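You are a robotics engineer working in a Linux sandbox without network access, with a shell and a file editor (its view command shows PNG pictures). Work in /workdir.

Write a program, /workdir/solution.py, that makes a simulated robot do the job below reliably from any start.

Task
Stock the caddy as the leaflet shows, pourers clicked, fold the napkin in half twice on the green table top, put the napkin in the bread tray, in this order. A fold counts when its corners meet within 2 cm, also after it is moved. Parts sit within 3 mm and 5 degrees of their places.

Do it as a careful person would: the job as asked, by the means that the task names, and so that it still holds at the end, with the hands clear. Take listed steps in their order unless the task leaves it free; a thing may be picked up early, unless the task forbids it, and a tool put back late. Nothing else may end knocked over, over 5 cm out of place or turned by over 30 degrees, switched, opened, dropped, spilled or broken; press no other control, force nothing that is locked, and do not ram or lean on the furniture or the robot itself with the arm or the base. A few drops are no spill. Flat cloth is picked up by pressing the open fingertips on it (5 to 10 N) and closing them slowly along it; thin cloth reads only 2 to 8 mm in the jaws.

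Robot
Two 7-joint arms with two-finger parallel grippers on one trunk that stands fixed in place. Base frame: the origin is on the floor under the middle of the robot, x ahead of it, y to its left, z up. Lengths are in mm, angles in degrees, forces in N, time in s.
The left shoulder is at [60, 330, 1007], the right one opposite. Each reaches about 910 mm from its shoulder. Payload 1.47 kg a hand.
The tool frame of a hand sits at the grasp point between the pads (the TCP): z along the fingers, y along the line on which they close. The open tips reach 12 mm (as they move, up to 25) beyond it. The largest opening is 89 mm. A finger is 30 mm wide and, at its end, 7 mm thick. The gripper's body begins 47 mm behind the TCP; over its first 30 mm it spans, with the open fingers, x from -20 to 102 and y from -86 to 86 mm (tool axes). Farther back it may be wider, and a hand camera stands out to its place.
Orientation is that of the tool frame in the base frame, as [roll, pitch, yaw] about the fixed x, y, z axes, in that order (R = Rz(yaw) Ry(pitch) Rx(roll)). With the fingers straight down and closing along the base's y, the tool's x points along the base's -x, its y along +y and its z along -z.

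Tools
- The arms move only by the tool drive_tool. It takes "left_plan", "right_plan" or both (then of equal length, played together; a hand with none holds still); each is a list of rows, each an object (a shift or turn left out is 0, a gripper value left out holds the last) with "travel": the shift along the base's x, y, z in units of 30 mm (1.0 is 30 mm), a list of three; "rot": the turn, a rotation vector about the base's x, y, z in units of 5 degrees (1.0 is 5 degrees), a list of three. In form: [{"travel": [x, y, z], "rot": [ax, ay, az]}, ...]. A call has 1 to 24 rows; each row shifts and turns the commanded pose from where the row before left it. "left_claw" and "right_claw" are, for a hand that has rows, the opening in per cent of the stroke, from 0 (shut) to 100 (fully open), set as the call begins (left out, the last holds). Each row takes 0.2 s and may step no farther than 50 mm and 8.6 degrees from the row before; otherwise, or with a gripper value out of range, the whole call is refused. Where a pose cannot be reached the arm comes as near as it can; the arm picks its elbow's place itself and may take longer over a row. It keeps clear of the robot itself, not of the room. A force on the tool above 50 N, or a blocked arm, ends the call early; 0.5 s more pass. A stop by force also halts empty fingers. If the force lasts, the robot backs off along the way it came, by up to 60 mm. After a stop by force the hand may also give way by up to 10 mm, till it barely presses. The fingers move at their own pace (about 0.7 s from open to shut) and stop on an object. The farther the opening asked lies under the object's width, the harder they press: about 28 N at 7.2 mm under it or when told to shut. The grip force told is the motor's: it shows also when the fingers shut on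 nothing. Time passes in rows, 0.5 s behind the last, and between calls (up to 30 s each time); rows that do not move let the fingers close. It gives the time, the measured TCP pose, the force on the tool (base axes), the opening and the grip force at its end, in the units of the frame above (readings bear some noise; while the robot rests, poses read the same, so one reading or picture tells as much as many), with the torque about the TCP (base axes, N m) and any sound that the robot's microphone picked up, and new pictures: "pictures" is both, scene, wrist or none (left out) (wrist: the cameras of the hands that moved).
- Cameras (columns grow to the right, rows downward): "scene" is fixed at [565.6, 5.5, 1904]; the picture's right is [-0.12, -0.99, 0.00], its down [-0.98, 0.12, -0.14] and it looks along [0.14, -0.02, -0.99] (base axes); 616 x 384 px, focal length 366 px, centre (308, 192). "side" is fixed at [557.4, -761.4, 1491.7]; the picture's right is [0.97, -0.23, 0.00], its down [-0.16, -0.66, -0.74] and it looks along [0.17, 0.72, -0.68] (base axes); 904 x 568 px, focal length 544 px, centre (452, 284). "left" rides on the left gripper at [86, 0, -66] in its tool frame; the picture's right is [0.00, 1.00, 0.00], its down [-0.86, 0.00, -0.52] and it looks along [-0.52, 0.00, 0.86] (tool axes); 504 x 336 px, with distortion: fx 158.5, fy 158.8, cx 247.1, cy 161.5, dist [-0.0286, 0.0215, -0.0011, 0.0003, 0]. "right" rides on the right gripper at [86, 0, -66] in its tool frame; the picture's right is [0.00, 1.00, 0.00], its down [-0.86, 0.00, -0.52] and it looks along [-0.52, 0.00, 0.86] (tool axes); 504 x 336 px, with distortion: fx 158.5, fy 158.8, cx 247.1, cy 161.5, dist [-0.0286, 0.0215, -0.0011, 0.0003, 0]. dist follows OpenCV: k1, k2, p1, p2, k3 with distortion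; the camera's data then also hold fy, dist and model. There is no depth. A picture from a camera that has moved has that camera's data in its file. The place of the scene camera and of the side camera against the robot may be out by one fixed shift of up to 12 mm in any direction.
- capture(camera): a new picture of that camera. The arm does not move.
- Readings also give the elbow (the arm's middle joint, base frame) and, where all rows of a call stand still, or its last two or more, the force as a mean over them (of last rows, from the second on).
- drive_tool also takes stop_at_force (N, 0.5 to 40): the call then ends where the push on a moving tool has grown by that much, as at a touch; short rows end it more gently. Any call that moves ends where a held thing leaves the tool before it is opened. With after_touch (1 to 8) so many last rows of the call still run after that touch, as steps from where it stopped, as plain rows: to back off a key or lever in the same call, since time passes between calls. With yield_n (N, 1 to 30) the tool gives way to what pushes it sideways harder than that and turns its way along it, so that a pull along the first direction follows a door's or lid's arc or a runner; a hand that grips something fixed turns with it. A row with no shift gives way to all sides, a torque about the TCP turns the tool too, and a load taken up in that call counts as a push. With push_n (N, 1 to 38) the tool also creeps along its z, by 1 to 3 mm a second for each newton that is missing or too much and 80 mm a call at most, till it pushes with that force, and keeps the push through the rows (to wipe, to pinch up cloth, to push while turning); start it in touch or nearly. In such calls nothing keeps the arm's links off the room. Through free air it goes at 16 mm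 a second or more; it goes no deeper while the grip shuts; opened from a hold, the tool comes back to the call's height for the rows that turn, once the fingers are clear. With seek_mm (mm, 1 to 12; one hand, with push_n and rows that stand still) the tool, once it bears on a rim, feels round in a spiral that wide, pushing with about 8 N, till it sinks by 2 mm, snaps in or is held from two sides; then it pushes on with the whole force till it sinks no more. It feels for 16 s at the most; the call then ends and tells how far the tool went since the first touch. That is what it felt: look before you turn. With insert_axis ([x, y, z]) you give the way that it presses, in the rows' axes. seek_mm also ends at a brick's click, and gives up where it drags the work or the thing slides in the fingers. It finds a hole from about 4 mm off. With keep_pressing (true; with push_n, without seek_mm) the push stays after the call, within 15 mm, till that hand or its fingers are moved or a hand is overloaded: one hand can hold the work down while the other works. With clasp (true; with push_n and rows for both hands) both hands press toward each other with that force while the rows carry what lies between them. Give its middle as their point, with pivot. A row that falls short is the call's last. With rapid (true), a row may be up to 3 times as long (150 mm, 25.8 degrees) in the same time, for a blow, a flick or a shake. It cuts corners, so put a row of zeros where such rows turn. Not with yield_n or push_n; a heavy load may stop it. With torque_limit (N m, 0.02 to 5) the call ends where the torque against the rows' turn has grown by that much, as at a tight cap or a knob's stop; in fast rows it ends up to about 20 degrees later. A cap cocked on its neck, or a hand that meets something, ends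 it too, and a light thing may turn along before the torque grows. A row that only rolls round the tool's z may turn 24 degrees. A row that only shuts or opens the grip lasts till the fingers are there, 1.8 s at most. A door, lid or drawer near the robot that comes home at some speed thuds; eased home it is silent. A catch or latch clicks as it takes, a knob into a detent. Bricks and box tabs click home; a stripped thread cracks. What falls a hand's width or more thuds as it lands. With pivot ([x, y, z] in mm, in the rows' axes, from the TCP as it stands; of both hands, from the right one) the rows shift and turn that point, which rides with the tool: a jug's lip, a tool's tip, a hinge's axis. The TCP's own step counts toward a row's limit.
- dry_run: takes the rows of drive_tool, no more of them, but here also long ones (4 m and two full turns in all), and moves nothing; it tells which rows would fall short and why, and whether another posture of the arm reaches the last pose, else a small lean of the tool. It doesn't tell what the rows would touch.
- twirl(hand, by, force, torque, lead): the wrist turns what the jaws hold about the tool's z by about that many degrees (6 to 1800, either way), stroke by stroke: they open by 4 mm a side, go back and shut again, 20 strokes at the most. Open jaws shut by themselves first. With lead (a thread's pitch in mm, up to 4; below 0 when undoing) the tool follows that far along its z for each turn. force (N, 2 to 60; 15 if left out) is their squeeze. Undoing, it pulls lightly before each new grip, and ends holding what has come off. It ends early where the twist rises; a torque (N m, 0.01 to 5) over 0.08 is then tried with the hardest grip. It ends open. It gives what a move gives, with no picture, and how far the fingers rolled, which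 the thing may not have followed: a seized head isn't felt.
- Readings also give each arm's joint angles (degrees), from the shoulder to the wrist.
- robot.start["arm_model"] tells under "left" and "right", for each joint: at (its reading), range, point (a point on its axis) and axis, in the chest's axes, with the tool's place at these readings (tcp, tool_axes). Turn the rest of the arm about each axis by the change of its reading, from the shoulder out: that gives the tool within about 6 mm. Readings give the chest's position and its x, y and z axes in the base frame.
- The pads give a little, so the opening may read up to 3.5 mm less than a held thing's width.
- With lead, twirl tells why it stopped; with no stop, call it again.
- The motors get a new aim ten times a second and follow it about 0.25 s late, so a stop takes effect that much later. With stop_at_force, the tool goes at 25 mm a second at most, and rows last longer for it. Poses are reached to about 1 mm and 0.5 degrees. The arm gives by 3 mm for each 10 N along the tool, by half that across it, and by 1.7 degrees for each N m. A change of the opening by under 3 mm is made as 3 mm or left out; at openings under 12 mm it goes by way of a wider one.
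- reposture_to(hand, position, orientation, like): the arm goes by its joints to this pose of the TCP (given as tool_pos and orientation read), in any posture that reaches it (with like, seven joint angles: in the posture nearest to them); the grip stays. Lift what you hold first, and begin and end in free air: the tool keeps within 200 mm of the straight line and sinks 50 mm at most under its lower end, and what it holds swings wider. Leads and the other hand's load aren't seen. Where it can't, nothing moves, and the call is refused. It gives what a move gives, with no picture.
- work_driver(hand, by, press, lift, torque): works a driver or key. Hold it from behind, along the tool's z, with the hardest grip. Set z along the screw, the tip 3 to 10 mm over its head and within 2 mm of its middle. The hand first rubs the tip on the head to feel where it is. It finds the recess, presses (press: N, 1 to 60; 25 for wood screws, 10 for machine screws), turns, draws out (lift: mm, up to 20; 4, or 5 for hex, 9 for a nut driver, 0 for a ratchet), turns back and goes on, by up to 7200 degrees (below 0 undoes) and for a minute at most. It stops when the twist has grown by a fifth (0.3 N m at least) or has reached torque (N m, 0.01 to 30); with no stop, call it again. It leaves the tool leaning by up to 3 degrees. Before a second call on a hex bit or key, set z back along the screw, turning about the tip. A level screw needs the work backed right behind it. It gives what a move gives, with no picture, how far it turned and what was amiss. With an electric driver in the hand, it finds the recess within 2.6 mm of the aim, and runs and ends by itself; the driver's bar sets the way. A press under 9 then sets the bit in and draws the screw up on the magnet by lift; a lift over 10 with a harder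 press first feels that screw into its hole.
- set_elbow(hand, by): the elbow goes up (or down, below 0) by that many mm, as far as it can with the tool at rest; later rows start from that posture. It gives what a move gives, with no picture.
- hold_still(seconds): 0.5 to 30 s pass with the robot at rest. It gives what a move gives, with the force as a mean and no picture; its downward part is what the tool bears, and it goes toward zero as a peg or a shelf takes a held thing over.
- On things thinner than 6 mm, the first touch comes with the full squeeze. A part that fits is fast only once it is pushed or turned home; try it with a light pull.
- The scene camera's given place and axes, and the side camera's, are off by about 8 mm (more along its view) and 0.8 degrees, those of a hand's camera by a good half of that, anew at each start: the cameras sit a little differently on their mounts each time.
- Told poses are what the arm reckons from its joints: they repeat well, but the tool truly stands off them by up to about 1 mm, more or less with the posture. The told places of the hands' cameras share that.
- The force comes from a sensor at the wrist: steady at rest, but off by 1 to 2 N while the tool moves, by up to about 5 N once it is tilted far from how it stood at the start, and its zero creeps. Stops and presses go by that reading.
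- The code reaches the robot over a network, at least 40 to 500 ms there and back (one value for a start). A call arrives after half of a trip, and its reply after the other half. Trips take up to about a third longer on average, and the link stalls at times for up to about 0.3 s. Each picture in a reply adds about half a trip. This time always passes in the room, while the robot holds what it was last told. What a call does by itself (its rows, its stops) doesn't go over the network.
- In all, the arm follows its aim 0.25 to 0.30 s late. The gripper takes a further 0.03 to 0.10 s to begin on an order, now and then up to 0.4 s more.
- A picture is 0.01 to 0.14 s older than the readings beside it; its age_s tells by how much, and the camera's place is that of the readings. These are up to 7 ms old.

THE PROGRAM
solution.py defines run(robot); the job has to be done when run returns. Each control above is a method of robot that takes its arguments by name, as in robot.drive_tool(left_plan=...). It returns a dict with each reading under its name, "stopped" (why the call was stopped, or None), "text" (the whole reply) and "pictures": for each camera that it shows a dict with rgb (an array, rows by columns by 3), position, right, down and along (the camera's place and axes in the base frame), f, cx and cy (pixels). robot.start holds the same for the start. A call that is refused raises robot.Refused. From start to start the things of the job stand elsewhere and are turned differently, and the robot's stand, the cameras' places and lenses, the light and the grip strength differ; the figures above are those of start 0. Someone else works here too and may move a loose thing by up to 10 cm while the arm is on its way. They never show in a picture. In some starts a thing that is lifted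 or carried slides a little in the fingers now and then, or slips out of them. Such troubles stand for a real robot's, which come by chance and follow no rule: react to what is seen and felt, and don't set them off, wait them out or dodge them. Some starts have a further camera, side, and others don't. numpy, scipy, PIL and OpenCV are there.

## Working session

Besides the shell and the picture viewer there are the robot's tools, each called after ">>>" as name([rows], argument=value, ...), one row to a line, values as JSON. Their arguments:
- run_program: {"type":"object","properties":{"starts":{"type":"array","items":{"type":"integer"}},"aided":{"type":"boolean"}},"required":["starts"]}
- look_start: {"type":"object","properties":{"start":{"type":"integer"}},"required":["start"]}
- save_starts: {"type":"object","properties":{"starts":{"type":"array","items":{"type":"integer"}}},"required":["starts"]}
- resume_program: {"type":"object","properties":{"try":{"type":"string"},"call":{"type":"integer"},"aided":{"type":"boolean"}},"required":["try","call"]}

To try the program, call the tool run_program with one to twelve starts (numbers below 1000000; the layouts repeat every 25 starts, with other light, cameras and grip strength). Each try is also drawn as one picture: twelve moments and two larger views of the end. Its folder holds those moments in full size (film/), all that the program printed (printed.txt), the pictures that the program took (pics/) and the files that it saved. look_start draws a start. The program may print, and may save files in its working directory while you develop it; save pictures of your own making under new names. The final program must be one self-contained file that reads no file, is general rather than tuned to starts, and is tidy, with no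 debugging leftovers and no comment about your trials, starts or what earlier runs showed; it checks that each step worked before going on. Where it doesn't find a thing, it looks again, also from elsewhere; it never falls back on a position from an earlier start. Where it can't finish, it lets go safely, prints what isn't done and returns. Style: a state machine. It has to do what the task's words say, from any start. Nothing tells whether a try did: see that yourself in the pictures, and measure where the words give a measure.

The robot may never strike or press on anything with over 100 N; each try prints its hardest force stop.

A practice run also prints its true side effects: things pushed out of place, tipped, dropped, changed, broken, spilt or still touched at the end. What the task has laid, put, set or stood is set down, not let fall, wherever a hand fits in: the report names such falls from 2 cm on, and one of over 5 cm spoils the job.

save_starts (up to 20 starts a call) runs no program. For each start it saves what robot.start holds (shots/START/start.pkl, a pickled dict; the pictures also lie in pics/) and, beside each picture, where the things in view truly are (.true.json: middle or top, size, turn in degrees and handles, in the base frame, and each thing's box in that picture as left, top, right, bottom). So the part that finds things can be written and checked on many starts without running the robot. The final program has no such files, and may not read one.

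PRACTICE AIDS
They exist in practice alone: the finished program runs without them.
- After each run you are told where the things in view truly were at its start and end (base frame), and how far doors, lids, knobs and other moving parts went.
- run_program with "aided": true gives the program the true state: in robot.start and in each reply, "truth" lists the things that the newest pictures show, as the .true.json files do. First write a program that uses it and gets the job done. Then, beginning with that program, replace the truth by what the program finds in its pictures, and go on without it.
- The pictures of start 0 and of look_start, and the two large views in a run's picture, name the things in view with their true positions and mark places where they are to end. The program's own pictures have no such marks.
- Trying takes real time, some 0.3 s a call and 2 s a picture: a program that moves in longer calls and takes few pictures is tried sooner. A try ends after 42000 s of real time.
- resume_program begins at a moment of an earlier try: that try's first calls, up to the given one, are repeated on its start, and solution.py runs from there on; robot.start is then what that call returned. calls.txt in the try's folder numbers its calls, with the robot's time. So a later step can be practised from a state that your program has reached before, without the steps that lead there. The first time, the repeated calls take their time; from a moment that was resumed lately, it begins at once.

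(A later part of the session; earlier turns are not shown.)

```bash
cd /workdir; cat src/c_vision.py
```

```text
# ---------------------------------------------------------------- pictures

# log(R/G), log(B/G) and log(G) against the table's green, and the spread of each
COLOURS = {
    "green": ((0.0, 0.0, -0.1), (0.07, 0.07, 0.30)),
    "yellow": ((0.37, -1.0, 0.15), (0.10, 0.30, 0.35)),
    "red": ((0.72, 0.17, -1.0), (0.20, 0.10, 0.40)),
    "blue": ((-0.25, 0.62, -0.6), (0.20, 0.17, 0.35)),
    "wood": ((0.54, -0.25, -0.3), (0.11, 0.11, 0.40)),
    "white": ((0.22, 0.13, 0.30), (0.07, 0.07, 0.35)),
    "black": ((0.17, 0.12, -1.1), (0.10, 0.10, 0.35)),
}


def sample(image, pixels):
    pixels = np.asarray(pixels, np.float32)
    return cv2.remap(image, pixels[..., 0], pixels[..., 1], cv2.INTER_LINEAR, borderMode=cv2.BORDER_REPLICATE)


def disc(radius):
    size = 2 * int(round(radius)) + 1
    return cv2.getStructuringElement(cv2.MORPH_ELLIPSE, (size, size))


def box_corners(middle, half):
    return middle + half * np.array(list(itertools.product((-1, 1), repeat=3)))


class View:
    """A hand camera's picture. The mount is that camera's shift and turn against its told pose."""

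    def __init__(self, picture, mount, tool, gap):
        u, _, vt = np.linalg.svd(np.column_stack([picture["right"], picture["down"], picture["along"]]))
        self.told = Pose(picture["position"], u @ vt)
        self.focal = vec(picture["f"], picture.get("fy", picture["f"]))
        self.centre = vec(picture["cx"], picture["cy"]) - 0.5
        self.dist = np.array(picture.get("dist", np.zeros(5)), float)
        self.tool, self.gap = tool, gap
        self.set_mount(mount)
        rgb = np.asarray(picture["rgb"], np.float32) + 4
        self.size = vec(rgb.shape[1], rgb.shape[0])
        red, green, blue = cv2.split(rgb)
        table = (green > 1.05 * red) & (green > 1.03 * blue) & (green > 50)
        self.tone = rgb / np.median(rgb[table] if table.any() else rgb.reshape(-1, 3), axis=0)

    def set_mount(self, mount):
        self.pose = self.told @ Pose(mount[:3], Rotation.from_rotvec(mount[3:], degrees=True).as_matrix())

    @cached_property
    def colours(self):
        """For each colour, how surely each pixel has it."""
        red, green, blue = cv2.split(np.log(cv2.GaussianBlur(self.tone, (0, 0), 0.6)))
        shade = np.dstack([red - green, blue - green, green])
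        odds = [(1 + (((shade - np.float32(mean)) / np.float32(spread)) ** 2).sum(2) / 4) ** -4
                for mean, spread in COLOURS.values()]
        return dict(zip(COLOURS, odds / sum(odds)))

    def colour(self, names):
        return sum(self.colours[name] for name in names.split())

    @cached_property
    def contrast(self):
        """Brightness and two colour differences, in which edges are sought."""
        red, green, blue = cv2.split(self.tone)
        return np.dstack([green, 2 * (red - green), 2 * (blue - green)])

    @cached_property
    def grain(self):
        """The direction and the clearness of the edge at each pixel, whichever of its sides is the lighter."""
        smooth = cv2.GaussianBlur(np.sqrt(self.tone), (0, 0), 0.8)
        x, y = cv2.Sobel(smooth, -1, 1, 0), cv2.Sobel(smooth, -1, 0, 1)
        xx, xy, yy = (x * x).sum(2), (x * y).sum(2), (y * y).sum(2)
        return np.dstack([xx - yy, 2 * xy]) / (xx + yy + 0.0225)[..., None]

    def project(self, points):
        local = self.pose.local(points)
        depth = np.maximum(local[..., 2], 0.3 * np.linalg.norm(local, axis=-1))
        x, y = local[..., 0] / depth, local[..., 1] / depth
        k1, k2, p1, p2, k3 = self.dist
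        rr = x * x + y * y
        gain = 1 + rr * (k1 + rr * (k2 + rr * k3))
        return self.centre + self.focal * np.stack([x * gain + 2 * p1 * x * y + p2 * (rr + 2 * x * x),
                                                    y * gain + p1 * (rr + 2 * y * y) + 2 * p2 * x * y], -1)

    def across(self, points, ways):
        """The picture's directions across lines that run those ways."""
        return unit(self.project(points + ways) - self.project(points))[:, ::-1] * (1, -1)

    def inside(self, pixels, margin=3):
        return ((pixels > margin) & (pixels < self.size - 1 - margin)).all(-1)

    def cover(self, hulls, grow=0):
        """The pixels that those convex bodies take up."""
        mask = np.zeros(self.tone.shape[:2], np.uint8)
        for hull in hulls:
            cv2.fillConvexPoly(mask, cv2.convexHull(np.round(self.project(hull) * 8).astype(np.int32)), 1, shift=3)
        return cv2.dilate(mask, disc(grow)) > 0

    def hand(self):
        """The pixels that the camera's own hand takes up."""
        return self.cover([self.tool.apply(box_corners(middle, half))
                           for middle, half in zip(*hand_boxes(self.gap)) if abs(middle[0]) < 1 and middle[2] > -100], 3)

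    def hidden(self, parts):
        return self.hand() | self.cover([hull for part in parts for hull in part.hulls()], 2)

    def rim(self, hulls):
        """Points on the outline of a group of convex bodies, and the outward direction in the picture at each."""
        rings = []
        for hull in hulls:
            pixels = self.project(hull).astype(np.float32)
            order = cv2.convexHull(pixels, returnPoints=False).ravel()
            rings.append((hull[np.r_[order, order[0]]], pixels[np.r_[order, order[0]]]))
        points, normals = [], []
        for ring, pixels in rings:
            length = np.r_[0, np.cumsum(np.linalg.norm(np.diff(pixels, axis=0), axis=1))]
            stops = np.linspace(0, length[-1], int(np.clip(length[-1] / 1.5, 16, 120)), endpoint=False)
            spots = np.column_stack([np.interp(stops, length, column) for column in ring.T])
            here = self.project(spots)
            outward = unit(np.roll(here, -1, 0) - np.roll(here, 1, 0))[:, ::-1] * (1, -1)
            free = [all(cv2.pointPolygonTest(other, tuple(pixel), False) < 0 for _, other in rings if other is not pixels)
                    for pixel in here + 1.5 * outward]
            points.append(spots[free])
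            normals.append(outward[free])
        return np.vstack(points), np.vstack(normals)

    def edges(self, pixels, normals, reach):
        """The clearest edge across each pixel, within reach: where it lies and how strong it is."""
        steps = np.arange(-reach - 1, reach + 1.01, 0.25)
        lines = pixels[:, None] + steps[:, None] * normals[:, None]
        sideways = (normals[:, ::-1] * (1, -1))[:, None]
        profile = sum(sample(self.contrast, lines + k * sideways) for k in (-0.8, 0, 0.8)) / 3
        slope = np.linalg.norm(profile[:, 6:] - profile[:, :-6], axis=2)
        steps = steps[3:-3]
        peaks = (slope[:, 1:-1] >= slope[:, :-2]) & (slope[:, 1:-1] > slope[:, 2:])
        merit = peaks * np.sqrt(slope[:, 1:-1]) * np.exp(-0.5 * (steps[1:-1] / reach) ** 2)
        best, rows = merit.argmax(1) + 1, np.arange(len(pixels))
        before, peak, after = (slope[rows, best + k] for k in (-1, 0, 1))
        fine = np.clip((before - after) / np.minimum(before - 2 * peak + after, -1e-9), -1, 1) / 8
        return pixels + (steps[best] + fine)[:, None] * normals, peak * peaks.any(1)


def fit_edges(sights, place, start, spread, reaches):
    """Draws a model's edges onto those of the pictures.

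    A sight is a view, the pixels to leave out, and a function that gives the edges seen of a model at a pose,
    as points and directions across them. place(x) gives that pose for each sight. The unknowns x keep near
    their start by their spread. Returns x, the number of edge points that agree and the number in sight.
    """
    x = np.array(start, float)
    for reach in reaches:
        matches, strong = [], []
        for (view, mask, trace), pose in zip(sights, place(x)):
            points, normals = trace(view, pose)
            pixels = view.project(points)
            clear = view.inside(pixels) & (sample(mask.view(np.uint8), pixels[None])[0] == 0)
            found, strength = view.edges(pixels, normals, reach)
            weight = np.clip(strength / 0.15 - 0.3, 0, 1)
            matches.append((view, pose.local(points[clear]), found[clear], (normals * weight[:, None])[clear]))
            strong += list(weight[clear] > 0.2)

        def misfit(y):
            return np.concatenate([((view.project(moved.apply(points)) - found) * across).sum(1)
                                   for (view, points, found, across), moved in zip(matches, place(y))]
                                  + [0.3 * (y - start) / spread])

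        result = least_squares(misfit, x, loss="cauchy", f_scale=max(0.3, reach / 5), max_nfev=12, xtol=1e-5)
        x = result.x
    return x, int(np.sum(np.abs(result.fun[:-len(x)])[strong] < 0.8)) if strong else 0, len(strong)


class Chart:
    """A grid over a level stretch, onto which pictures are laid."""

    def __init__(self, low, high, cell):
        self.cell = cell
        self.grid = np.stack(np.meshgrid(*(np.arange(a, b, cell) for a, b in zip(low, high))), -1)

    def lay(self, view, image, z):
        pixels = view.project(np.dstack([self.grid, np.full(self.grid.shape[:2], z)]))
        return sample(np.float32(image), pixels) * view.inside(pixels)

    def place(self, cells):
        return self.grid[0, 0] + self.cell * np.asarray(cells, float)

    def cells(self, points):
        return (points[..., :2] - self.grid[0, 0]) / self.cell


# ---------------------------------------------------------------- finding the caddy

# Straight runs of a finger's outline, from the middle of its pad's front edge, in the tool's axes.
FINGER_OUTLINE = (((-15, 0.6, -30), (-15, 0.6, -3)), ((-12, 0.6, 0), (12, 0.6, 0)),
                  ((15, 3, 0.2), (15, 7, 0.2)), ((15, 8, -2), (15, 8, -10)))


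def caddy_edges(view, caddy):
    """The rims of the wells, and those edges of the top that stand out against the table."""
    ring = circle(36)
    points = [vec(x, y, 0) + r * ring for x, y, r in WELLS.values()]
    outward = [ring] * len(WELLS)
    eye, half = caddy.local(view.pose.p), CADDY_SIZE * (0.5, 0.5, 0)
    for side in (vec(1, 0, 0), vec(-1, 0, 0), vec(0, 1, 0), vec(0, -1, 0)):
        drop = 0 if side @ (eye - side * half) < 0 else CADDY_SIZE[2]
        points.append((side + np.outer(np.linspace(-0.9, 0.9, 24), np.cross(UP, side))) * (half + 0.3) - drop * UP)
        outward.append(np.tile(side, (24, 1)))
    points, outward = caddy.apply(np.vstack(points)), np.vstack(outward) @ caddy.R.T
    return points, view.across(points, np.cross(UP, outward))


def finger_edges(view, tool):
    """The outline of the fingertips."""
    corner = vec(0, view.gap / 2, tip_reach(view.gap))
    runs = [np.linspace(a, b, 12) + corner for a, b in FINGER_OUTLINE]
    points = np.vstack([run * (1, side, 1) for run in runs for side in (1, -1)])
    ways = np.vstack([np.tile(unit(run[-1] - run[0]) * (1, side, 1), (len(run), 1)) for run in runs for side in (1, -1)])
    return tool.apply(points), view.across(tool.apply(points), ways @ tool.R.T)


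def fit_caddy(view, caddy, parts=(), reaches=(4, 2.5, 1.5)):
    """The caddy's pose near the given one, the edge points that agree and those that could be seen."""
    def place(x):
        return [standing(caddy.p + vec(x[:2], 0), caddy.yaw + x[2])]
    x, agree, seen = fit_edges([(view, view.hidden(parts), caddy_edges)], place, np.zeros(3), vec(3, 3, 2), reaches)
    return place(x)[0], agree, seen


def wooden_blocks(view, z, chart):
    """The middle, the short and the long side and the short side's heading of each wide wooden patch."""
    wood = np.uint8(chart.lay(view, view.colour("wood"), z) > 0.5)
    wood = cv2.morphologyEx(cv2.morphologyEx(wood, cv2.MORPH_CLOSE, disc(12 / chart.cell)),
                            cv2.MORPH_OPEN, disc(25 / chart.cell))
    for contour in cv2.findContours(wood, cv2.RETR_EXTERNAL, cv2.CHAIN_APPROX_NONE)[0]:
        middle, (a, b), angle = cv2.minAreaRect(contour)
        yield chart.place(middle), min(a, b) * chart.cell, max(a, b) * chart.cell, angle + 90 * (a > b)


def find_caddy(view, z, parts=(), z_known=True):
    """The caddy's pose from one picture, or None. Where z is only a guess, the caddy's size corrects it."""
    best, most = None, 80
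    for middle, short, long, heading in wooden_blocks(view, z, Chart((380, -700), (1100, 500), 2.0)):
        scale = CADDY_SIZE[1] / long
        if abs(math.log(scale)) < 0.3 and 0.55 < short / long < 0.85:
            top = view.pose.p + (1 if z_known else scale) * (vec(middle, z) - view.pose.p)
            for yaw in (heading, heading + 180):
                caddy, agree, _ = fit_caddy(view, standing(top, yaw), parts, (5, 3, 2, 1.5))
                if agree > most:
                    best, most = caddy, agree
    return best


def calibrate(views, caddy, spread):
    """Fits the camera's mount to the caddy, whose x, y, z and yaw are free by their spread, and to the fingers."""
    def place(x):
        for view in views:
            view.set_mount(x[:6])
        return [standing(caddy.p + x[6:9], caddy.yaw + x[9])] * len(views) + [view.tool for view in views]

    sights, spread = [(view, view.hand(), caddy_edges) for view in views], vec(5, 5, 8, 0.6, 0.6, 0.6, spread)
    x = fit_edges(sights, place, np.zeros(10), spread, (6, 5, 4, 2.5))[0]
    sights += [(view, view.cover([]), finger_edges) for view in views]
    x, agree, seen = fit_edges(sights, place, x, spread, (6, 5, 4, 2.5, 2, 1.5))
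    return x[:6], place(x)[0], agree / max(seen, 1)


# ---------------------------------------------------------------- finding the parts

# In the order in which they are sought: slices of each part as z, radius and the colours that may cover it.
MARKS = {
    "oil bottle": ((6, 21, "yellow"), (55, 21, "yellow"), (95, 7, "yellow")),
    "vinegar bottle": ((6, 21, "red"), (55, 21, "red"), (95, 7, "red")),
    "toothpick pot": ((4, 14, "blue"), (20, 14, "blue"), (33, 14, "blue wood")),
    "table number": ((5, 9, "wood"), (25, 7, "wood"), (54, 7, "wood")),
    "salt shaker": ((5, 17, "white"), (35, 17, "white"), (62, 13, "white")),
    "pepper shaker": ((5, 17, "black white"), (35, 17, "black white"), (62, 13, "white")),
    "number stand": ((17, 14, "white"), (119, 5, "white")),
    "toothpick cover": ((33, 16, "white"),),
    "pourer": ((3, 11, "black"), (13, 11, "black white")),
}
# Glossy flanks mirror the table and toothpicks are ragged, so only these pieces show a clean outline.
CLEAN_PIECES = {
    "number stand": Shape((((17, 14), (9, 20)), ((5.6, 119), (5.6, 120)))),
    "toothpick cover": Shape((((17.2, 32), (17.2, 33)),)),
    "toothpick pot": Shape((((15, 0), (15, 36)),)),
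    "pepper shaker": Shape((((15, 55), (15, 62), (11, 65)),)),
    "vinegar bottle": Shape((((20.5, 0), (22, 45), (22, 62), (20.5, 68), (17, 75), (7.5, 84)), BOTTLE.pieces[1])),
}


def in_front(view, part, others):
    """Those of the others that may hide the part."""
    def distance(thing):
        return np.linalg.norm((thing.pose.p - view.pose.p)[:2])
    return [other for other in others if other is not part
            and other.top[2] > part.pose.p[2] + 30 and distance(other) < distance(part) + 10]


def fit_part(views, part, others, spread=(3, 3, 0.01), reaches=(4, 2.5, 1.5, 1.5)):
    """The part's pose near its present one, and the share of its outline that the pictures bear out."""
    hulls = CLEAN_PIECES.get(part.kind, part.shape).hulls()

    def place(x):
        return [Pose(part.pose.p + x[:3], spin("z", x[3]) @ part.pose.R)] * len(views)

    def trace(view, pose):
        return view.rim([pose.apply(hull) for hull in hulls])

    x, agree, seen = fit_edges([(view, view.hidden(in_front(view, part, others)), trace) for view in views], place,
                               np.zeros(4), vec(spread, 10 if part.shape.plate else 0.01), reaches)
    return place(x)[0], agree / max(seen, 20)


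def likeness(view, part, others, names=None):
    """The share of the part's place in the picture that has those colours, or its own; None if little shows."""
    marks = MARKS[part.kind]
    hulls = [part.pose.apply(hull) for hull in CLEAN_PIECES.get(part.kind, part.shape).hulls()]
    mask = view.cover(hulls) & ~view.hidden(in_front(view, part, others))
    return view.colour(names or marks[len(marks) // 2][2])[mask].mean() if mask.sum() > 60 else None


def slide_in_jaws(first, view, shape, held):
    """How far, in its own axes, a held part has slid between two pictures; zero unless that shows clearly."""
    skin = shape.skin(0.7)
    skin = skin[np.abs(skin[:, 1]) < shape.width / 2 - 1.5] * vec(1.04, 1, 1)
    skin = skin[np.argsort(np.linalg.norm((first.tool @ held).apply(skin) - first.pose.p, axis=1))]
    pixels, nearest = np.unique(np.round(first.project((first.tool @ held).apply(skin))), axis=0, return_index=True)
    slides = np.array(list(itertools.product((0, *np.arange(-4, 4.1, 0.8)), (0,), np.arange(0, -40, -1))))
    before = sample(first.grain, pixels[None])
    after = sample(view.grain, view.project((view.tool @ held).apply(skin[nearest] + slides[:, None])))
    match = (after * before).sum((1, 2)) / np.sqrt((after ** 2).sum((1, 2)) * (before ** 2).sum() + 1e-9)
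    return slides[match.argmax()] * (match.max() > match[np.linalg.norm(slides, axis=1) < 1.5].max() + 0.15)


def open_ground(view, table, known):
    """The pixels in which a loose part may be sought: not the hand, not a known part, nothing large."""
    scale = view.focal[0] / (view.pose.p[2] - table)
    large = cv2.morphologyEx(np.uint8(view.colour("green") < 0.5), cv2.MORPH_OPEN, disc(42 * scale))
    return ~view.hidden(known) & (cv2.dilate(large, disc(2)) == 0)


def darkness(views, part):
    """The share of black among the black and white of a part's lower flank."""
    black = white = 1.0
    for view in views:
        flank = view.cover([part.pose.apply(15 * circle(16) + 4 * UP)]) & ~view.hand()
        black += view.colour("black")[flank].sum()
        white += view.colour("white")[flank].sum() / 2
    return black / (black + white)


def candidates(views, grounds, kind, table, chart):
    """The places at which the pictures agree best on an upright part of that kind, with their scores."""
    score = 0
    for z, radius, names in MARKS[kind]:
        kernel = np.float32(disc(radius / chart.cell))
        votes, voters = (cv2.filter2D(sum(chart.lay(view, vote(view) * ground, table + z)
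                                          for view, ground in zip(views, grounds)), -1, kernel / kernel.sum())
                         for vote in (lambda view: 2 * view.colour(names) - 1, lambda view: 1))
        score = score + votes / (voters + 0.7) / len(MARKS[kind])
    for _ in range(3):
        _, best, _, cell = cv2.minMaxLoc(score)
        if best > 0.15:
            yield best, vec(chart.place(cell), table)
        score = score * (np.linalg.norm(chart.grid - chart.place(cell), axis=2) > 25)


def survey(views, table, wanted, known):
    """Finds upright parts of the wanted kinds on the table. A kind that isn't seen is left out."""
    chart = Chart((440, -660), (1000, 300), 3.0)
    grounds = [open_ground(view, table, known) for view in views]
    found = []
    for kind in sorted(wanted, key=list(MARKS).index):
        best, most, others = None, 1.05, list(known) + found
        for score, place in candidates(views, grounds, kind, table, chart):
            part = Part(kind, standing(place))
            if part.shape.plate:
                part = max((Part(kind, standing(place, yaw)) for yaw in range(-90, 90, 10)),
                           key=lambda turned: sum(likeness(view, turned, others) or 0 for view in views))
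            part.pose, share = fit_part(views, part, others)
            if part.shape is SHAKER and (darkness(views, part) > 0.25) != (kind == "pepper shaker"):
                continue
            if score + 1.5 * share > most:
                best, most = part, score + 1.5 * share
        if best:
            found.append(best)
            grounds = [ground & ~view.cover(best.hulls(), 2) for view, ground in zip(views, grounds)]
    return found
```

```bash
cd /workdir; cat src/e_plan.py src/g_cloth.py src/i_run.py dev/hook.py dev/keep_on.py dev/variants.py dev/only_napkin.py dev/rel.py dev/pick.py dev/show.py dev/nap.py
```

```text
# ---------------------------------------------------------------- planning a grasp

AMPLE = 9.0                # more room than this is worth nothing
TILTS = (25, 32, 40, 48)
OPENING = 12.0             # the jaws' opening over a part's width, to take it
RELEASE = 7.0              # and to let it go


def grasp_frame(shape, heading, tilt):
    """The tool's pose against the foot of an upright part whose axis runs through the pads' middle."""
    R = facing(heading, tilt)
    middle = shape.grip_low + PAD_WIDTH / 2 * abs(R[2, 0]) + PAD_LENGTH / 2 * abs(R[2, 2])
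    return Pose(middle * UP - R[:, 2] * (tip_reach(shape.width) - PAD_LENGTH / 2), R)


def hand_room(poses, gap, points):
    """The least distance between the hand at any of the poses and the points."""
    middles, halves = hand_boxes(gap)
    local = np.vstack([pose.local(points) for pose in poses])
    local = local[(np.abs(local - vec(25, 0, -90)) < vec(110, 110, 140)).all(1)].astype(np.float32)
    least = 20.0
    for middle, half in zip(middles, halves):
        if len(local):
            outside = np.abs(local - middle) - half
            distance = np.linalg.norm(np.maximum(outside, 0), axis=1) + np.minimum(outside.max(1), 0)
            least = min(least, distance.min())
    return least


def load_room(feet, shape, points):
    """The least distance between an upright part with its foot at any of those places and the points."""
    offsets = points[None] - np.array(feet)[:, None]
    beside = np.linalg.norm(offsets[..., :2], axis=2) - shape.radius
    return float(np.maximum(beside, -offsets[..., 2]).min(initial=20.0))


def strain(hand, pose):
    """How far the pose stretches the arm; at 1 it is nearly straight."""
    x, y, z = pose.local(SHOULDERS[hand])
    return math.hypot(math.hypot(x, y) - WRIST_OFFSET, z + WRIST_BACK) / ARM_LENGTH


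def along(poses, spacing):
    """Poses at about that spacing along straight legs."""
    dense = [poses[0]]
    for a, b in zip(poses, poses[1:]):
        length = max(np.linalg.norm(b.p - a.p), 2 * np.linalg.norm(turn_between(a.R, b.R)))
        dense += [a.blend(b, s) for s in np.linspace(0, 1, 2 + int(length / spacing))[1:]]
    return dense


@dataclass
class Plan:
    room: float
    worth: float
    tilt: float
    pick_heading: float
    place_heading: float
    way_out: list          # shifts from the seat, along which the hand comes and goes


def pick_options(hand, part, tilt, others):
    """For each heading from which the part can be taken: its worth, the room left and the heading."""
    shape = part.shape
    outward = bearing(part.pose.p - SHOULDERS[hand])
    headings = [part.pose.yaw] if shape.plate else outward + np.arange(-90, 91, 10)
    for heading in headings:
        pose = grasp_frame(shape, heading, tilt).shifted(part.pose.p)
        if strain(hand, pose) < 1:
            room = hand_room([pose.shifted(z * UP) for z in (0, 10, 25, 50, 80)], shape.width + OPENING, others)
            yield min(room, AMPLE) - abs(wrap(heading - outward)) / 45, room, heading


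def place_options(hand, shape, seat, depth, tilt, others):
    """The same for setting a part on its seat, with the way that the hand takes."""
    turns = [0] if shape.plate else np.arange(-45, 46, 9)
    for turn, back in itertools.product(turns, (0, 45)):
        heading = seat.yaw + turn
        pose = grasp_frame(shape, heading, tilt).shifted(seat.p)
        clear = (depth + 10) * UP
        way = [clear, clear + 55 * UP - back * towards(heading), clear + 110 * UP - back * towards(heading)]
        if strain(hand, pose) < 1:
            poses = along([pose] + [pose.shifted(shift) for shift in way], 12)
            room = min(hand_room(poses, shape.width + RELEASE, others),
                       load_room([seat.p + p.p - pose.p for p in poses if p.p[2] >= pose.p[2] + clear[2]],
                                 shape, others))
            yield min(room, AMPLE) - abs(turn) / 45 - back / 90, room, heading, way


def plan_transfer(hand, part, seat, depth, others):
    """The ways to bring the part to its seat, each with its own tilt, the roomiest first."""
    plans = []
    for tilt in TILTS:
        pick = max(pick_options(hand, part, tilt, others), key=lambda o: o[0], default=None)
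        place = max(place_options(hand, part.shape, seat, depth, tilt, others), key=lambda o: o[0], default=None)
        if pick and place:
            worth = min(pick[0], place[0]) + 0.3 * max(pick[0], place[0]) - abs(tilt - 35) / 15
            plans.append(Plan(min(pick[1], place[1]), worth, tilt, pick[2], place[2], place[3]))
    return sorted(plans, key=lambda plan: -plan.worth)


def carry_height(start, end, shape, held, others):
    """The lowest height of the TCP at which hand and part pass safely over everything between two poses."""
    for z in np.arange(max(start.p[2] + 15, end.p[2]), start.p[2] + 300, 12):
        poses = along([start.at_height(z), end.at_height(z)], 15)
        if min(hand_room(poses[1:-1] or poses, shape.width, others),
               load_room([(pose @ held).p for pose in poses], shape, others)) > AMPLE:
            break
    return z


# ---------------------------------------------------------------- finding the table's edge, the napkin and the tray

TRAY_SIZE, TRAY_FLOOR, TRAY_RIM = 235.0, 6.0, 35.0
CORNERS = ((-1, 1), (-1, -1), (1, 1), (1, -1))         # near left, near right, far left, far right


def find_table_edge(view, z):
    """A pose on the table's near edge with its x axis into the table, or None."""
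    chart = Chart((300, -250), (700, 450), 1.5)
    green, seen = chart.lay(view, view.colour("green"), z), chart.lay(view, ~view.hand(), z) > 0.99
    step = cv2.filter2D(green, -1, np.float32([[-1] * 12 + [0] + [1] * 12]) / 12)
    step[cv2.erode(np.uint8(seen), np.ones((1, 25), np.uint8)) == 0] = 0
    rows = np.flatnonzero(step.max(1) > 0.7)
    if len(rows) < 100:
        return None
    x, y = chart.place(np.column_stack([np.argmax(step[rows] > 0.7, axis=1), rows])).T
    x = x + chart.cell * np.array([np.argmax(step[row, column:column + 12])
                                   for row, column in zip(rows, np.argmax(step[rows] > 0.7, axis=1))])
    line = least_squares(lambda k: k[0] + k[1] * y - x, (np.percentile(x, 25), 0), loss="cauchy", f_scale=1.5)
    if np.sum(np.abs(line.fun) < 3) < 100:
        return None
    return standing(vec(line.x[0] - 1, 0, z), -math.degrees(math.atan(line.x[1])))


def find_tray(view, table):
    """The pose of the tray's floor, or None."""
    for middle, short, long, heading in wooden_blocks(view, table + TRAY_RIM, Chart((400, 50), (1100, 800), 2.0)):
        if abs(short - TRAY_SIZE) < 25 and abs(long - TRAY_SIZE) < 25:
            return standing(vec(middle, table + TRAY_FLOOR), wrap(heading, 90))
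    return None


@dataclass
class Cloth:
    """The napkin as it lies: its outline and its corners, in its own axes."""
    pose: Pose
    outline: np.ndarray
    corners: np.ndarray

    @property
    def size(self):
        return (self.corners * np.column_stack([CORNERS, np.zeros(4)])).sum(0)[:2] / 2


def find_corner(view, guess, corner, reach):
    """The place of that corner of the cloth near the guessed pose, or None."""
    inner, outer = 22, 8
    steps = np.arange(-reach - inner, reach + outer) + 0.5
    grid = np.stack(np.meshgrid(steps * corner[0], steps * corner[1], [0]), -1)[:, :, 0]
    pixels = view.project(guess.apply(grid))
    signs = np.float32((view.colour("white black") - view.colour("green")) * ~view.hand())
    pattern = np.pad(np.ones((inner, inner), np.float32), (0, outer), constant_values=-1)
    match = cv2.matchTemplate(sample(signs, pixels) * view.inside(pixels), pattern / pattern.size, cv2.TM_CCORR)
    _, best, _, cell = cv2.minMaxLoc(match)
    return guess.apply(vec((vec(cell) - reach) * corner, 0)) if best > 0.6 else None


def cloth_patch(view, edge, z):
    """A chart, and on it the largest patch of cloth within the table's top; None for that if there is none."""
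    chart = Chart(edge.p[:2] + (-60, -300), edge.p[:2] + (500, 700), 1.5)
    on_table = (chart.grid - edge.p[:2]) @ edge.R[:2, 0] > 4
    cloth = np.uint8((chart.lay(view, view.colour("white black") * ~view.hand(), z) > 0.5) & on_table)
    cloth = cv2.morphologyEx(cv2.morphologyEx(cloth, cv2.MORPH_OPEN, disc(2)), cv2.MORPH_CLOSE, disc(2))
    contours = cv2.findContours(cloth, cv2.RETR_EXTERNAL, cv2.CHAIN_APPROX_NONE)[0]
    patch = max(contours, key=cv2.contourArea, default=None)
    return chart, patch if patch is not None and cv2.contourArea(patch) * chart.cell ** 2 > 100 ** 2 else None


def find_cloth(view, edge, z, yaw):
    """The cloth, with that of its axes as x which lies nearest to the yaw; None if there is none."""
    chart, patch = cloth_patch(view, edge, z)
    if patch is None:
        return None
    middle, _, angle = cv2.minAreaRect(patch)
    pose = standing(vec(chart.place(middle), z), yaw + wrap(angle - yaw, 90))
    outline = pose.local(np.column_stack([chart.place(patch[:, 0]), np.full(len(patch), z)]))
    corners = []
    for corner in CORNERS:
        rough = pose.apply(outline[np.argmax(outline[:, :2] @ corner)])
        fine = find_corner(view, Pose(rough, pose.R), corner, 12)
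        corners.append(rough if fine is None else fine)
    return Cloth(pose, outline, pose.local(corners))


def follow_cloth(view, edge, cloth):
    """The pose at which the cloth's known outline fits what lies on the table, or None."""
    chart, patch = cloth_patch(view, edge, cloth.pose.p[2])
    if patch is None:
        return None
    border = cv2.drawContours(np.ones(chart.grid.shape[:2], np.uint8), [patch], 0, 0)
    inside = cv2.drawContours(np.zeros_like(border), [patch], 0, 1, cv2.FILLED)
    distance = cv2.distanceTransform(border, cv2.DIST_L2, cv2.DIST_MASK_PRECISE) * (1 - 2.0 * inside) * chart.cell
    points = cloth.outline[edge.local(cloth.pose.apply(cloth.outline))[:, 0] > 15]

    def place(x):
        return standing(cloth.pose.p + vec(x[:2], 0), cloth.pose.yaw + x[2])

    def misfit(x):
        return map_coordinates(distance, chart.cells(place(x).apply(points)).T[::-1], order=1, mode="nearest")

    result = least_squares(lambda x: misfit(x - 10), np.full(3, 10.0), loss="soft_l1", f_scale=2, diff_step=0.02)
    return place(result.x - 10) if np.mean(np.abs(result.fun) < 6) > 0.85 else None


# ---------------------------------------------------------------- the job

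def run(robot):
    arms = Arms(robot)
    stocking = Stocking(arms)
    folding = Folding(arms, stocking)
    try:
        for hand in SHOULDERS:
            arms.reposture(hand)
        for state in (stocking.calibrate_right, folding.find_things):
            while state:
                state = state()
    except (Trouble, robot.Refused) as trouble:
        print("Not done:", trouble)


# ======== dev hook
import builtins,pickle,traceback,functools,time
_log=open('log.txt','w'); _S={'t':0,'shots':[],'state':'','last':None,'truth':[]}
def log(*a): builtins.print(*[np.round(x,2) if isinstance(x,(np.ndarray,float,np.floating)) else x for x in a],file=_log,flush=True)
def print(*a): log('PRINT',*a); builtins.print(f"{_S['t']:.0f}s",*a)
class Spy:
    def __init__(s,r): s.r=r; s.start=r.start; s.Refused=r.Refused; s.n=0; _S['last']=r.start
    def __getattr__(s,name):
        def call(**k):
            s.n+=1
            try: r=getattr(s.r,name)(**k)
            except s.r.Refused as e: log('  #%d'%s.n,name,'REFUSED',e); raise
            if name=='capture':
                _S['shots'].append((f"{len(_S['shots'])} {_S['state']}",k['camera'],r,{a:b for a,b in _S['last'].items() if a not in('pictures','truth')})); _S['truth']=r.get('truth') or []
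                log('  #%d'%s.n,'shot',len(_S['shots'])-1,k['camera'],*[('NAP',np.array(t['own_corners'],int).tolist(),t['lies_open'],t['top_z']) for t in _S['truth'] if t['name']=='napkin' and 'Fold' in _S['state']])
            elif name=='dry_run':
                if 'short' in r['text']: log('  #%d'%s.n,r['text'][:200])
            else:
                _S['last']=r; _S['t']=r['t']
                for h in ('left','right'):
                    if h+'_plan' in k or k.get('hand')==h:
                        log('  #%d'%s.n,r['t'],h[0],len(k.get(h+'_plan',[])),{a:b for a,b in k.items() if a in('stop_at_force','push_n','seek_mm')} or '',r[h+'_tool_pos'],'F',r[h+'_ft_force'],'gap',r[h+'_finger_gap'],(r['stopped'] or '')[:110],r.get('heard',''),*((np.round(r[h+'_joint angles']).astype(int).tolist(),r[h+'_finger_force']) if 'Fold' in _S['state'] else ()),*[l[:150] for l in r['text'].split('\n') if 'short' in l])
            return r
        return call
def _wrap(name,show):
    f=globals()[name]
    def g(*a,**k):
        r=f(*a,**k)
        try: show(r,*a,**k)
        except Exception: log(traceback.format_exc())
        return r
    globals()[name]=g
def _true(kind,p):
    c=[t for t in _S['truth'] if t['name']==kind and 'centre' in t]
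    return min(c,key=lambda t:np.linalg.norm(np.array(t['centre'])-p)) if c else None
def _fp(r,views,part,*a,**k):
    if len(views)<=2:
        mid=r[0].apply(part.shape.height/2*UP); t=_true(part.kind,mid)
        log('    fit',part.kind,r[0].p,'moved',r[0].p-part.pose.p,'yaw',r[0].yaw,'share',r[1],*(('err',mid-t['centre'],'tilt',t['tilt'],'yaw',t['yaw']+90) if t else ()))
_wrap('fit_part',_fp)
_wrap('survey',lambda r,*a:log('    survey',*[(p.kind,np.round(p.pose.p[:2]).tolist(),(lambda t:t and round(float(np.linalg.norm(p.pose.p[:2]-t['centre'][:2])),1))(_true(p.kind,p.pose.p))) for p in r]))
_wrap('calibrate',lambda r,*a:log('    calibrate',r[0],r[1].p,r[1].yaw,r[2]))
_wrap('fit_caddy',lambda r,*a:log('    caddy',r[0].p,r[0].yaw,r[1],r[2]))
_wrap('slide_in_jaws',lambda r,*a:r.any() and log('    SLIDE',r))
_wrap('find_table_edge',lambda r,*a:log('    edge',r and r.p,r and r.yaw))
_wrap('find_tray',lambda r,*a:log('    tray',r and r.p,r and r.yaw,[(t['top'],t['yaw']) for t in _S['truth'] if t['name']=='bread tray' and 'top' in t]))
_wrap('find_cloth',lambda r,*a:log('    cloth',*((r.pose.p,r.pose.yaw,r.size,np.round(r.pose.apply(r.corners)[:,:2]).tolist()) if r else ())))
_wrap('follow_cloth',lambda r,v,e,c:log('    follow',*((r.p,r.yaw,'miss',r.p-c.pose.p,r.yaw-c.pose.yaw,np.round(r.apply(c.corners)[:,:2]).tolist()) if r else ())))
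_wrap('find_corner',lambda r,v,g,c,reach:reach>12 and log('    corner',c,r))
def _states(cls):
    for n,f in list(vars(cls).items()):
        if callable(f) and f.__code__.co_argcount==1 and n not in('step','table','others','obstacles','seat','holding','seated_tool','grips','goal','reach_each','look_at_tray','unwind','ends','flap_frame'):
            def mk(f,n):
                @functools.wraps(f)
                def g(s):
                    old=_S['state']; _S['state']=f'{cls.__name__}.{n}'
                    log(_S['state'],s.step.kind if getattr(s,'steps',None) else '',*((s.plan,) if n=='take' and cls is Stocking else ()))
                    r=f(s)
                    if cls is Folding and n in('take','raise_flap','lay_flap','carry','turn'): s.arms.robot.capture(camera='side' if 'side' in s.arms.robot.start['pictures'] else 'scene')
                    if cls is Folding and n=='take': log('    holds',*s.holds.values())
                    if n in('aim','lift') and cls is Stocking:
                        mid=s.part.pose.apply(s.part.shape.height/2*UP); t=_true(s.part.kind,mid)
                        if t: log('    INHAND',n,s.part.kind,'true-belief',t['centre']-mid,'tilt',t['tilt'],'lean',s.part.pose.lean)
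                    return r
                return g
            setattr(cls,n,mk(f,n))
for _c in ('Stocking','Folding'):
    if _c in globals(): _states(globals()[_c])
_run=run
def run(robot):
    try: _run(Spy(robot))
    except Exception: log(traceback.format_exc()); builtins.print('CRASH',traceback.format_exc()[-400:])
    pickle.dump(_S['shots'],open('explore.pkl','wb'))

def run(robot):
    arms = Arms(robot); stocking = Stocking(arms); folding = Folding(arms, stocking)
    for hand in SHOULDERS: arms.reposture(hand)
    for state in (lambda:stocking.calibrate_right(), lambda:folding.find_things()):
        try:
            while state: state = state()
            print('done')
        except (Trouble, robot.Refused) as trouble:
            print("Not done:", trouble); arms.stay('left','right',gap=60)

_run2=run
def run(robot):
    global ARCS
    rng=np.random.default_rng(int(robot.start['pictures']['left']['rgb'].sum()))
    P=int(rng.choice([2,-10,-22])); Z=int(rng.choice([16,23])); Q=int(rng.choice([0,-12]))
    ARCS=((((-160,140,5),(-102+P,102,0),(-68+P,68,0)),((-48+P//2,42,0),),((-10-Z,Z,0),)),
          (((-150,145,5),(-102+Q,125,0),(-68+Q,83,0)),((-50+Q//2,47,0),),((-30,28,0),)))
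    print('variant',P,Z,Q)
    _run2(robot)

Stocking.find_parts=lambda s:None
_run2=run
def run(robot):
    global TAUT,CARRY
    rng=np.random.default_rng(int(robot.start['pictures']['left']['rgb'].sum()))
    TAUT=float(rng.choice([-10,0,10,20]))
    CARRY=[(0,(1,1,0,0)),(180,(0,0,1,1)),(-135,(0,0,0,1))][rng.integers(3)]
    print('variant',TAUT,CARRY)
    _run2(robot)
import sys,glob,re,numpy as np; sys.path.insert(0,'/workdir/dev')
from nap import naps
def d(a,b): return f'{a[0]-b[0]},{a[1]-b[1]}'
def spread(c): return round(max(np.linalg.norm(a-b) for a in c for b in c))
for run in sorted(glob.glob(f'/workdir/runs/{sys.argv[1]}*')):
    N=naps(run); pr=open(run+'/printed.txt').read().split('\n')
    print(run[23:],pr[0][11:] if 'variant' in pr[0] else '',' | '.join(p for p in pr if 'Not' in p or 'napkin' in p))
    lay=[[]]
    for st,i,cam,c in N:
        if st=='lay_flap':
            lay[-1].append(c)
            if cam in('side','scene'): lay.append([])
    for k,l in enumerate(lay[:-1]):
        hi,lo,e=l[-4],l[-2],l[-1]
        if k==0: print(f'   f1 L {d(e[0],e[3])} R {d(e[1],e[2])} z {e[:,2]-740} land L {d(e[0],lo[0])} R {d(e[1],lo[1])} zheld {lo[:2,2]-740} bottom L {d(lo[3],hi[3])} {d(e[3],lo[3])} R {d(lo[2],hi[2])} {d(e[2],lo[2])}')
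        else: print(f'   f2 vs3: 0 {d(e[0],e[3])} 1 {d(e[1],e[3])} 2 {d(e[2],e[3])} spread {spread(e)} land {d(e[1],lo[1])} {d(e[2],lo[2])} zheld {lo[1:3,2]-740} bottom {d(lo[3],hi[3])} {d(e[3],lo[3])}')
    t=[c for st,i,cam,c in N if st=='take']; ca=[c for st,i,cam,c in N if st=='carry']
    if ca: print('   carry: taken',spread(t[-1]),'z',t[-1][:,2]-740,'x',t[-1][:,0],'then',[spread(c) for c in ca])
import sys,pickle,glob; sys.path.insert(0,'/workdir/dev')
import cv2,numpy as np
from mont import *
ims=[];tt=[]
for run,idx in eval(sys.argv[1]):
    S=pickle.load(open(glob.glob(f'/workdir/runs/{run}')[0]+'/explore.pkl','rb'))
    for i in idx:
        t,c,r,l=S[i]; p=r['pictures'][c]; im=p['rgb']
        if c in('side','scene'):
            d=np.array([690,150,760])-p['position']; z=d@p['along']; u=p['cx']+p['f']*(d@p['right'])/z; v=p['cy']+p['f']*(d@p['down'])/z
            k=504/(p['f']*720/z)
            im=cv2.warpAffine(im,np.array([[k,0,252-k*u],[0,k,168-k*v]]),(504,336),flags=cv2.INTER_CUBIC)
        ims.append(im); tt.append(f'{run} {t} {c}')
mont(ims,3,'a',tt)
import sys,glob; sys.path.insert(0,'/workdir/dev')
from mont import *
import cv2
run=sorted(glob.glob('/workdir/runs/*'))[-1] if len(sys.argv)<2 or sys.argv[1]=='-' else glob.glob(f'/workdir/runs/{sys.argv[1]}*')[0]
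S=pickle.load(open(run+'/explore.pkl','rb'))
if len(sys.argv)>2: S=eval('S['+sys.argv[2]+']')
ims=[]
for t,c,r,l in S:
    p=r['pictures'][c]; im=p['rgb']
    if c in('side','scene'):
        d=np.array([690,100,760])-p['position']; z=d@p['along']; u=p['cx']+p['f']*(d@p['right'])/z; v=p['cy']+p['f']*(d@p['down'])/z
        k=504/(p['f']*720/z)
        im=cv2.warpAffine(im,np.array([[k,0,252-k*u],[0,k,168-k*v]]),(504,336),flags=cv2.INTER_CUBIC)
    ims.append(im)
mont(ims,3,'a',[f'{t} {c}' for t,c,r,l in S])
import sys,re,glob,ast,numpy as np
def naps(run):
    st=None; out=[]
    for l in open(run+'/log.txt'):
        if l.startswith('Fold'): st=l.split('.')[1].strip()
        m=re.search(r"shot (\d+) (\w+) \('NAP', (\[\[.*\]\])",l)
        if m: out.append((st,int(m[1]),m[2],np.array(ast.literal_eval(m[3]))))
    return out
if __name__=='__main__':
  for run in sorted(glob.glob(f'/workdir/runs/{sys.argv[1]}*')):
    print(run[14:],open(run+'/printed.txt').read().replace('\n',' | ')[:150])
    last=None
    for st,i,cam,c in naps(run):
        if st in sys.argv[2].split(',') and (last is None or abs(c-last).max()>1):
            print(f'  {st[:6]:6} {i:2}',*[f'{x},{y},{z-740}'.ljust(12) for x,y,z in c]); last=c
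```

```bash
cd /workdir; for s in 52 59 51 55; do echo "== $s"; cat runs/017_start$s/printed.txt; done; grep -n "Stocking\.\|PRINT" runs/017_start52/log.txt | tail -40 | tr '\n' ';'
```

```text
== 52
0s variant -10 23 0
492s The salt shaker is not in its place.
649s Not done: could not find the salt shaker
899s done
== 59
0s variant -10 16 0
306s The pourer is not in its place.
446s Not done: could not find room to take the pourer
708s done
== 51
0s variant -22 16 0
252s The pepper shaker is not where it was.
400s The salt shaker has left the jaws.
512s Not done: could not find the salt shaker
741s done
== 55
0s variant -10 16 -12
CRASH             ^^^^^^^^^^^^^^^^^^^^^^^^^^^^^^^^^^^^^^^
  File "solution.py", line 1606, in call
    try: r=getattr(s.r,name)(**k)
           ~~~~~~~~~~~~~~~~~^^^^^
           ~~~~~~~~~~~~^^
Refused: it found no way there; nothing moved

344:Stocking.withdraw toothpick pot;346:Stocking.check toothpick pot;354:Stocking.choose toothpick cover;358:Stocking.take toothpick cover Plan(room=np.float64(6.470476150512695), worth=np.float64(8.83714281717936), tilt=40, pick_heading=np.float64(7.727584742962486), place_heading=np.float64(0.4682749351758668), way_out=[array([ 0.,  0., 37.]), array([ 0.,  0., 92.]), array([  0.,   0., 147.])]);367:Stocking.lift toothpick cover;372:Stocking.carry toothpick cover;374:Stocking.aim toothpick cover;382:Stocking.insert toothpick cover;386:Stocking.withdraw toothpick cover;388:Stocking.check toothpick cover;396:Stocking.choose salt shaker;402:Stocking.take salt shaker Plan(room=np.float64(6.176948020900129), worth=np.float64(8.276948020900129), tilt=40, pick_heading=np.float64(7.442789086646151), place_heading=np.float64(-8.570737956573353), way_out=[array([ 0.,  0., 24.]), array([ 0.,  0., 79.]), array([  0.,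   0., 134.])]);411:Stocking.lift salt shaker;416:Stocking.carry salt shaker;418:Stocking.aim salt shaker;426:Stocking.insert salt shaker;434:Stocking.aim salt shaker;442:Stocking.aim salt shaker;453:Stocking.insert salt shaker;459:Stocking.withdraw salt shaker;461:Stocking.check salt shaker;471:PRINT The salt shaker is not in its place.;472:Stocking.find_parts salt shaker;487:Stocking.choose salt shaker;491:Stocking.take salt shaker Plan(room=np.float64(1.3543376922607422), worth=np.float64(0.8877649282545621), tilt=48, pick_heading=np.float64(-37.81557426776634), place_heading=np.float64(-14.805820909699722), way_out=[array([ 0.,  0., 24.]), array([ 0.,  0., 79.]), array([  0.,   0., 134.])]);499:Stocking.find_parts salt shaker;514:Stocking.choose salt shaker;518:Stocking.take salt shaker Plan(room=np.float64(1.7673473358154297), worth=np.float64(1.3007745718092498), tilt=48, pick_heading=np.float64(-37.783788319087705), place_heading=np.float64(-14.800975363558365), way_out=[array([ 0.,  0., 24.]), array([ 0.,  0., 79.]), array([  0.,   0., 134.])]);526:Stocking.find_parts salt shaker;541:Stocking.choose salt shaker;545:Stocking.take salt shaker Plan(room=np.float64(1.1324942254855337), worth=np.float64(1.9707426990092605), tilt=32, pick_heading=np.float64(-7.772679542779967), place_heading=np.float64(-5.814242134256748), way_out=[array([ 0.,  0., 24.]), array([ 0.,  0., 79.]), array([  0.,   0., 134.])]);553:Stocking.find_parts salt shaker;568:Stocking.choose salt shaker;572:Stocking.take salt shaker Plan(room=np.float64(1.6094093322753906), worth=np.float64(1.1428365682692108), tilt=48, pick_heading=np.float64(-37.79334446151299), place_heading=np.float64(-14.759118204185864), way_out=[array([ 0.,  0., 24.]), array([ 0.,  0., 79.]), array([  0.,   0., 134.])]);580:Stocking.find_parts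 salt shaker;595:Stocking.choose salt shaker;599:Stocking.take salt shaker Plan(room=np.float64(1.6822185516357422), worth=np.float64(1.2156457876295623), tilt=48, pick_heading=np.float64(-37.78504535745704), place_heading=np.float64(-14.7804315239473), way_out=[array([ 0.,  0., 24.]), array([ 0.,  0., 79.]), array([  0.,   0., 134.])]);607:Stocking.find_parts salt shaker;608:PRINT Not done: could not find the salt shaker;827:PRINT done;
```

```bash
cd /workdir; head -5 runs/017_start55/log.txt; cat runs/017_start55/calls.txt | head; ls runs/017_start55
```

```text
PRINT variant -10 16 -12
  #1 3.7 l 0  [479.6, 330.1, 1079.7] F [0.0, -0.2, 0.0] gap 88.8  
  #2 reposture_to REFUSED it found no way there; nothing moved
Traceback (most recent call last):
  File "solution.py", line 1666, in run
1 3.7 s reposture_to
calls.txt
explore.pkl
film
film.png
log.txt
pics
printed.txt
solution.py
```

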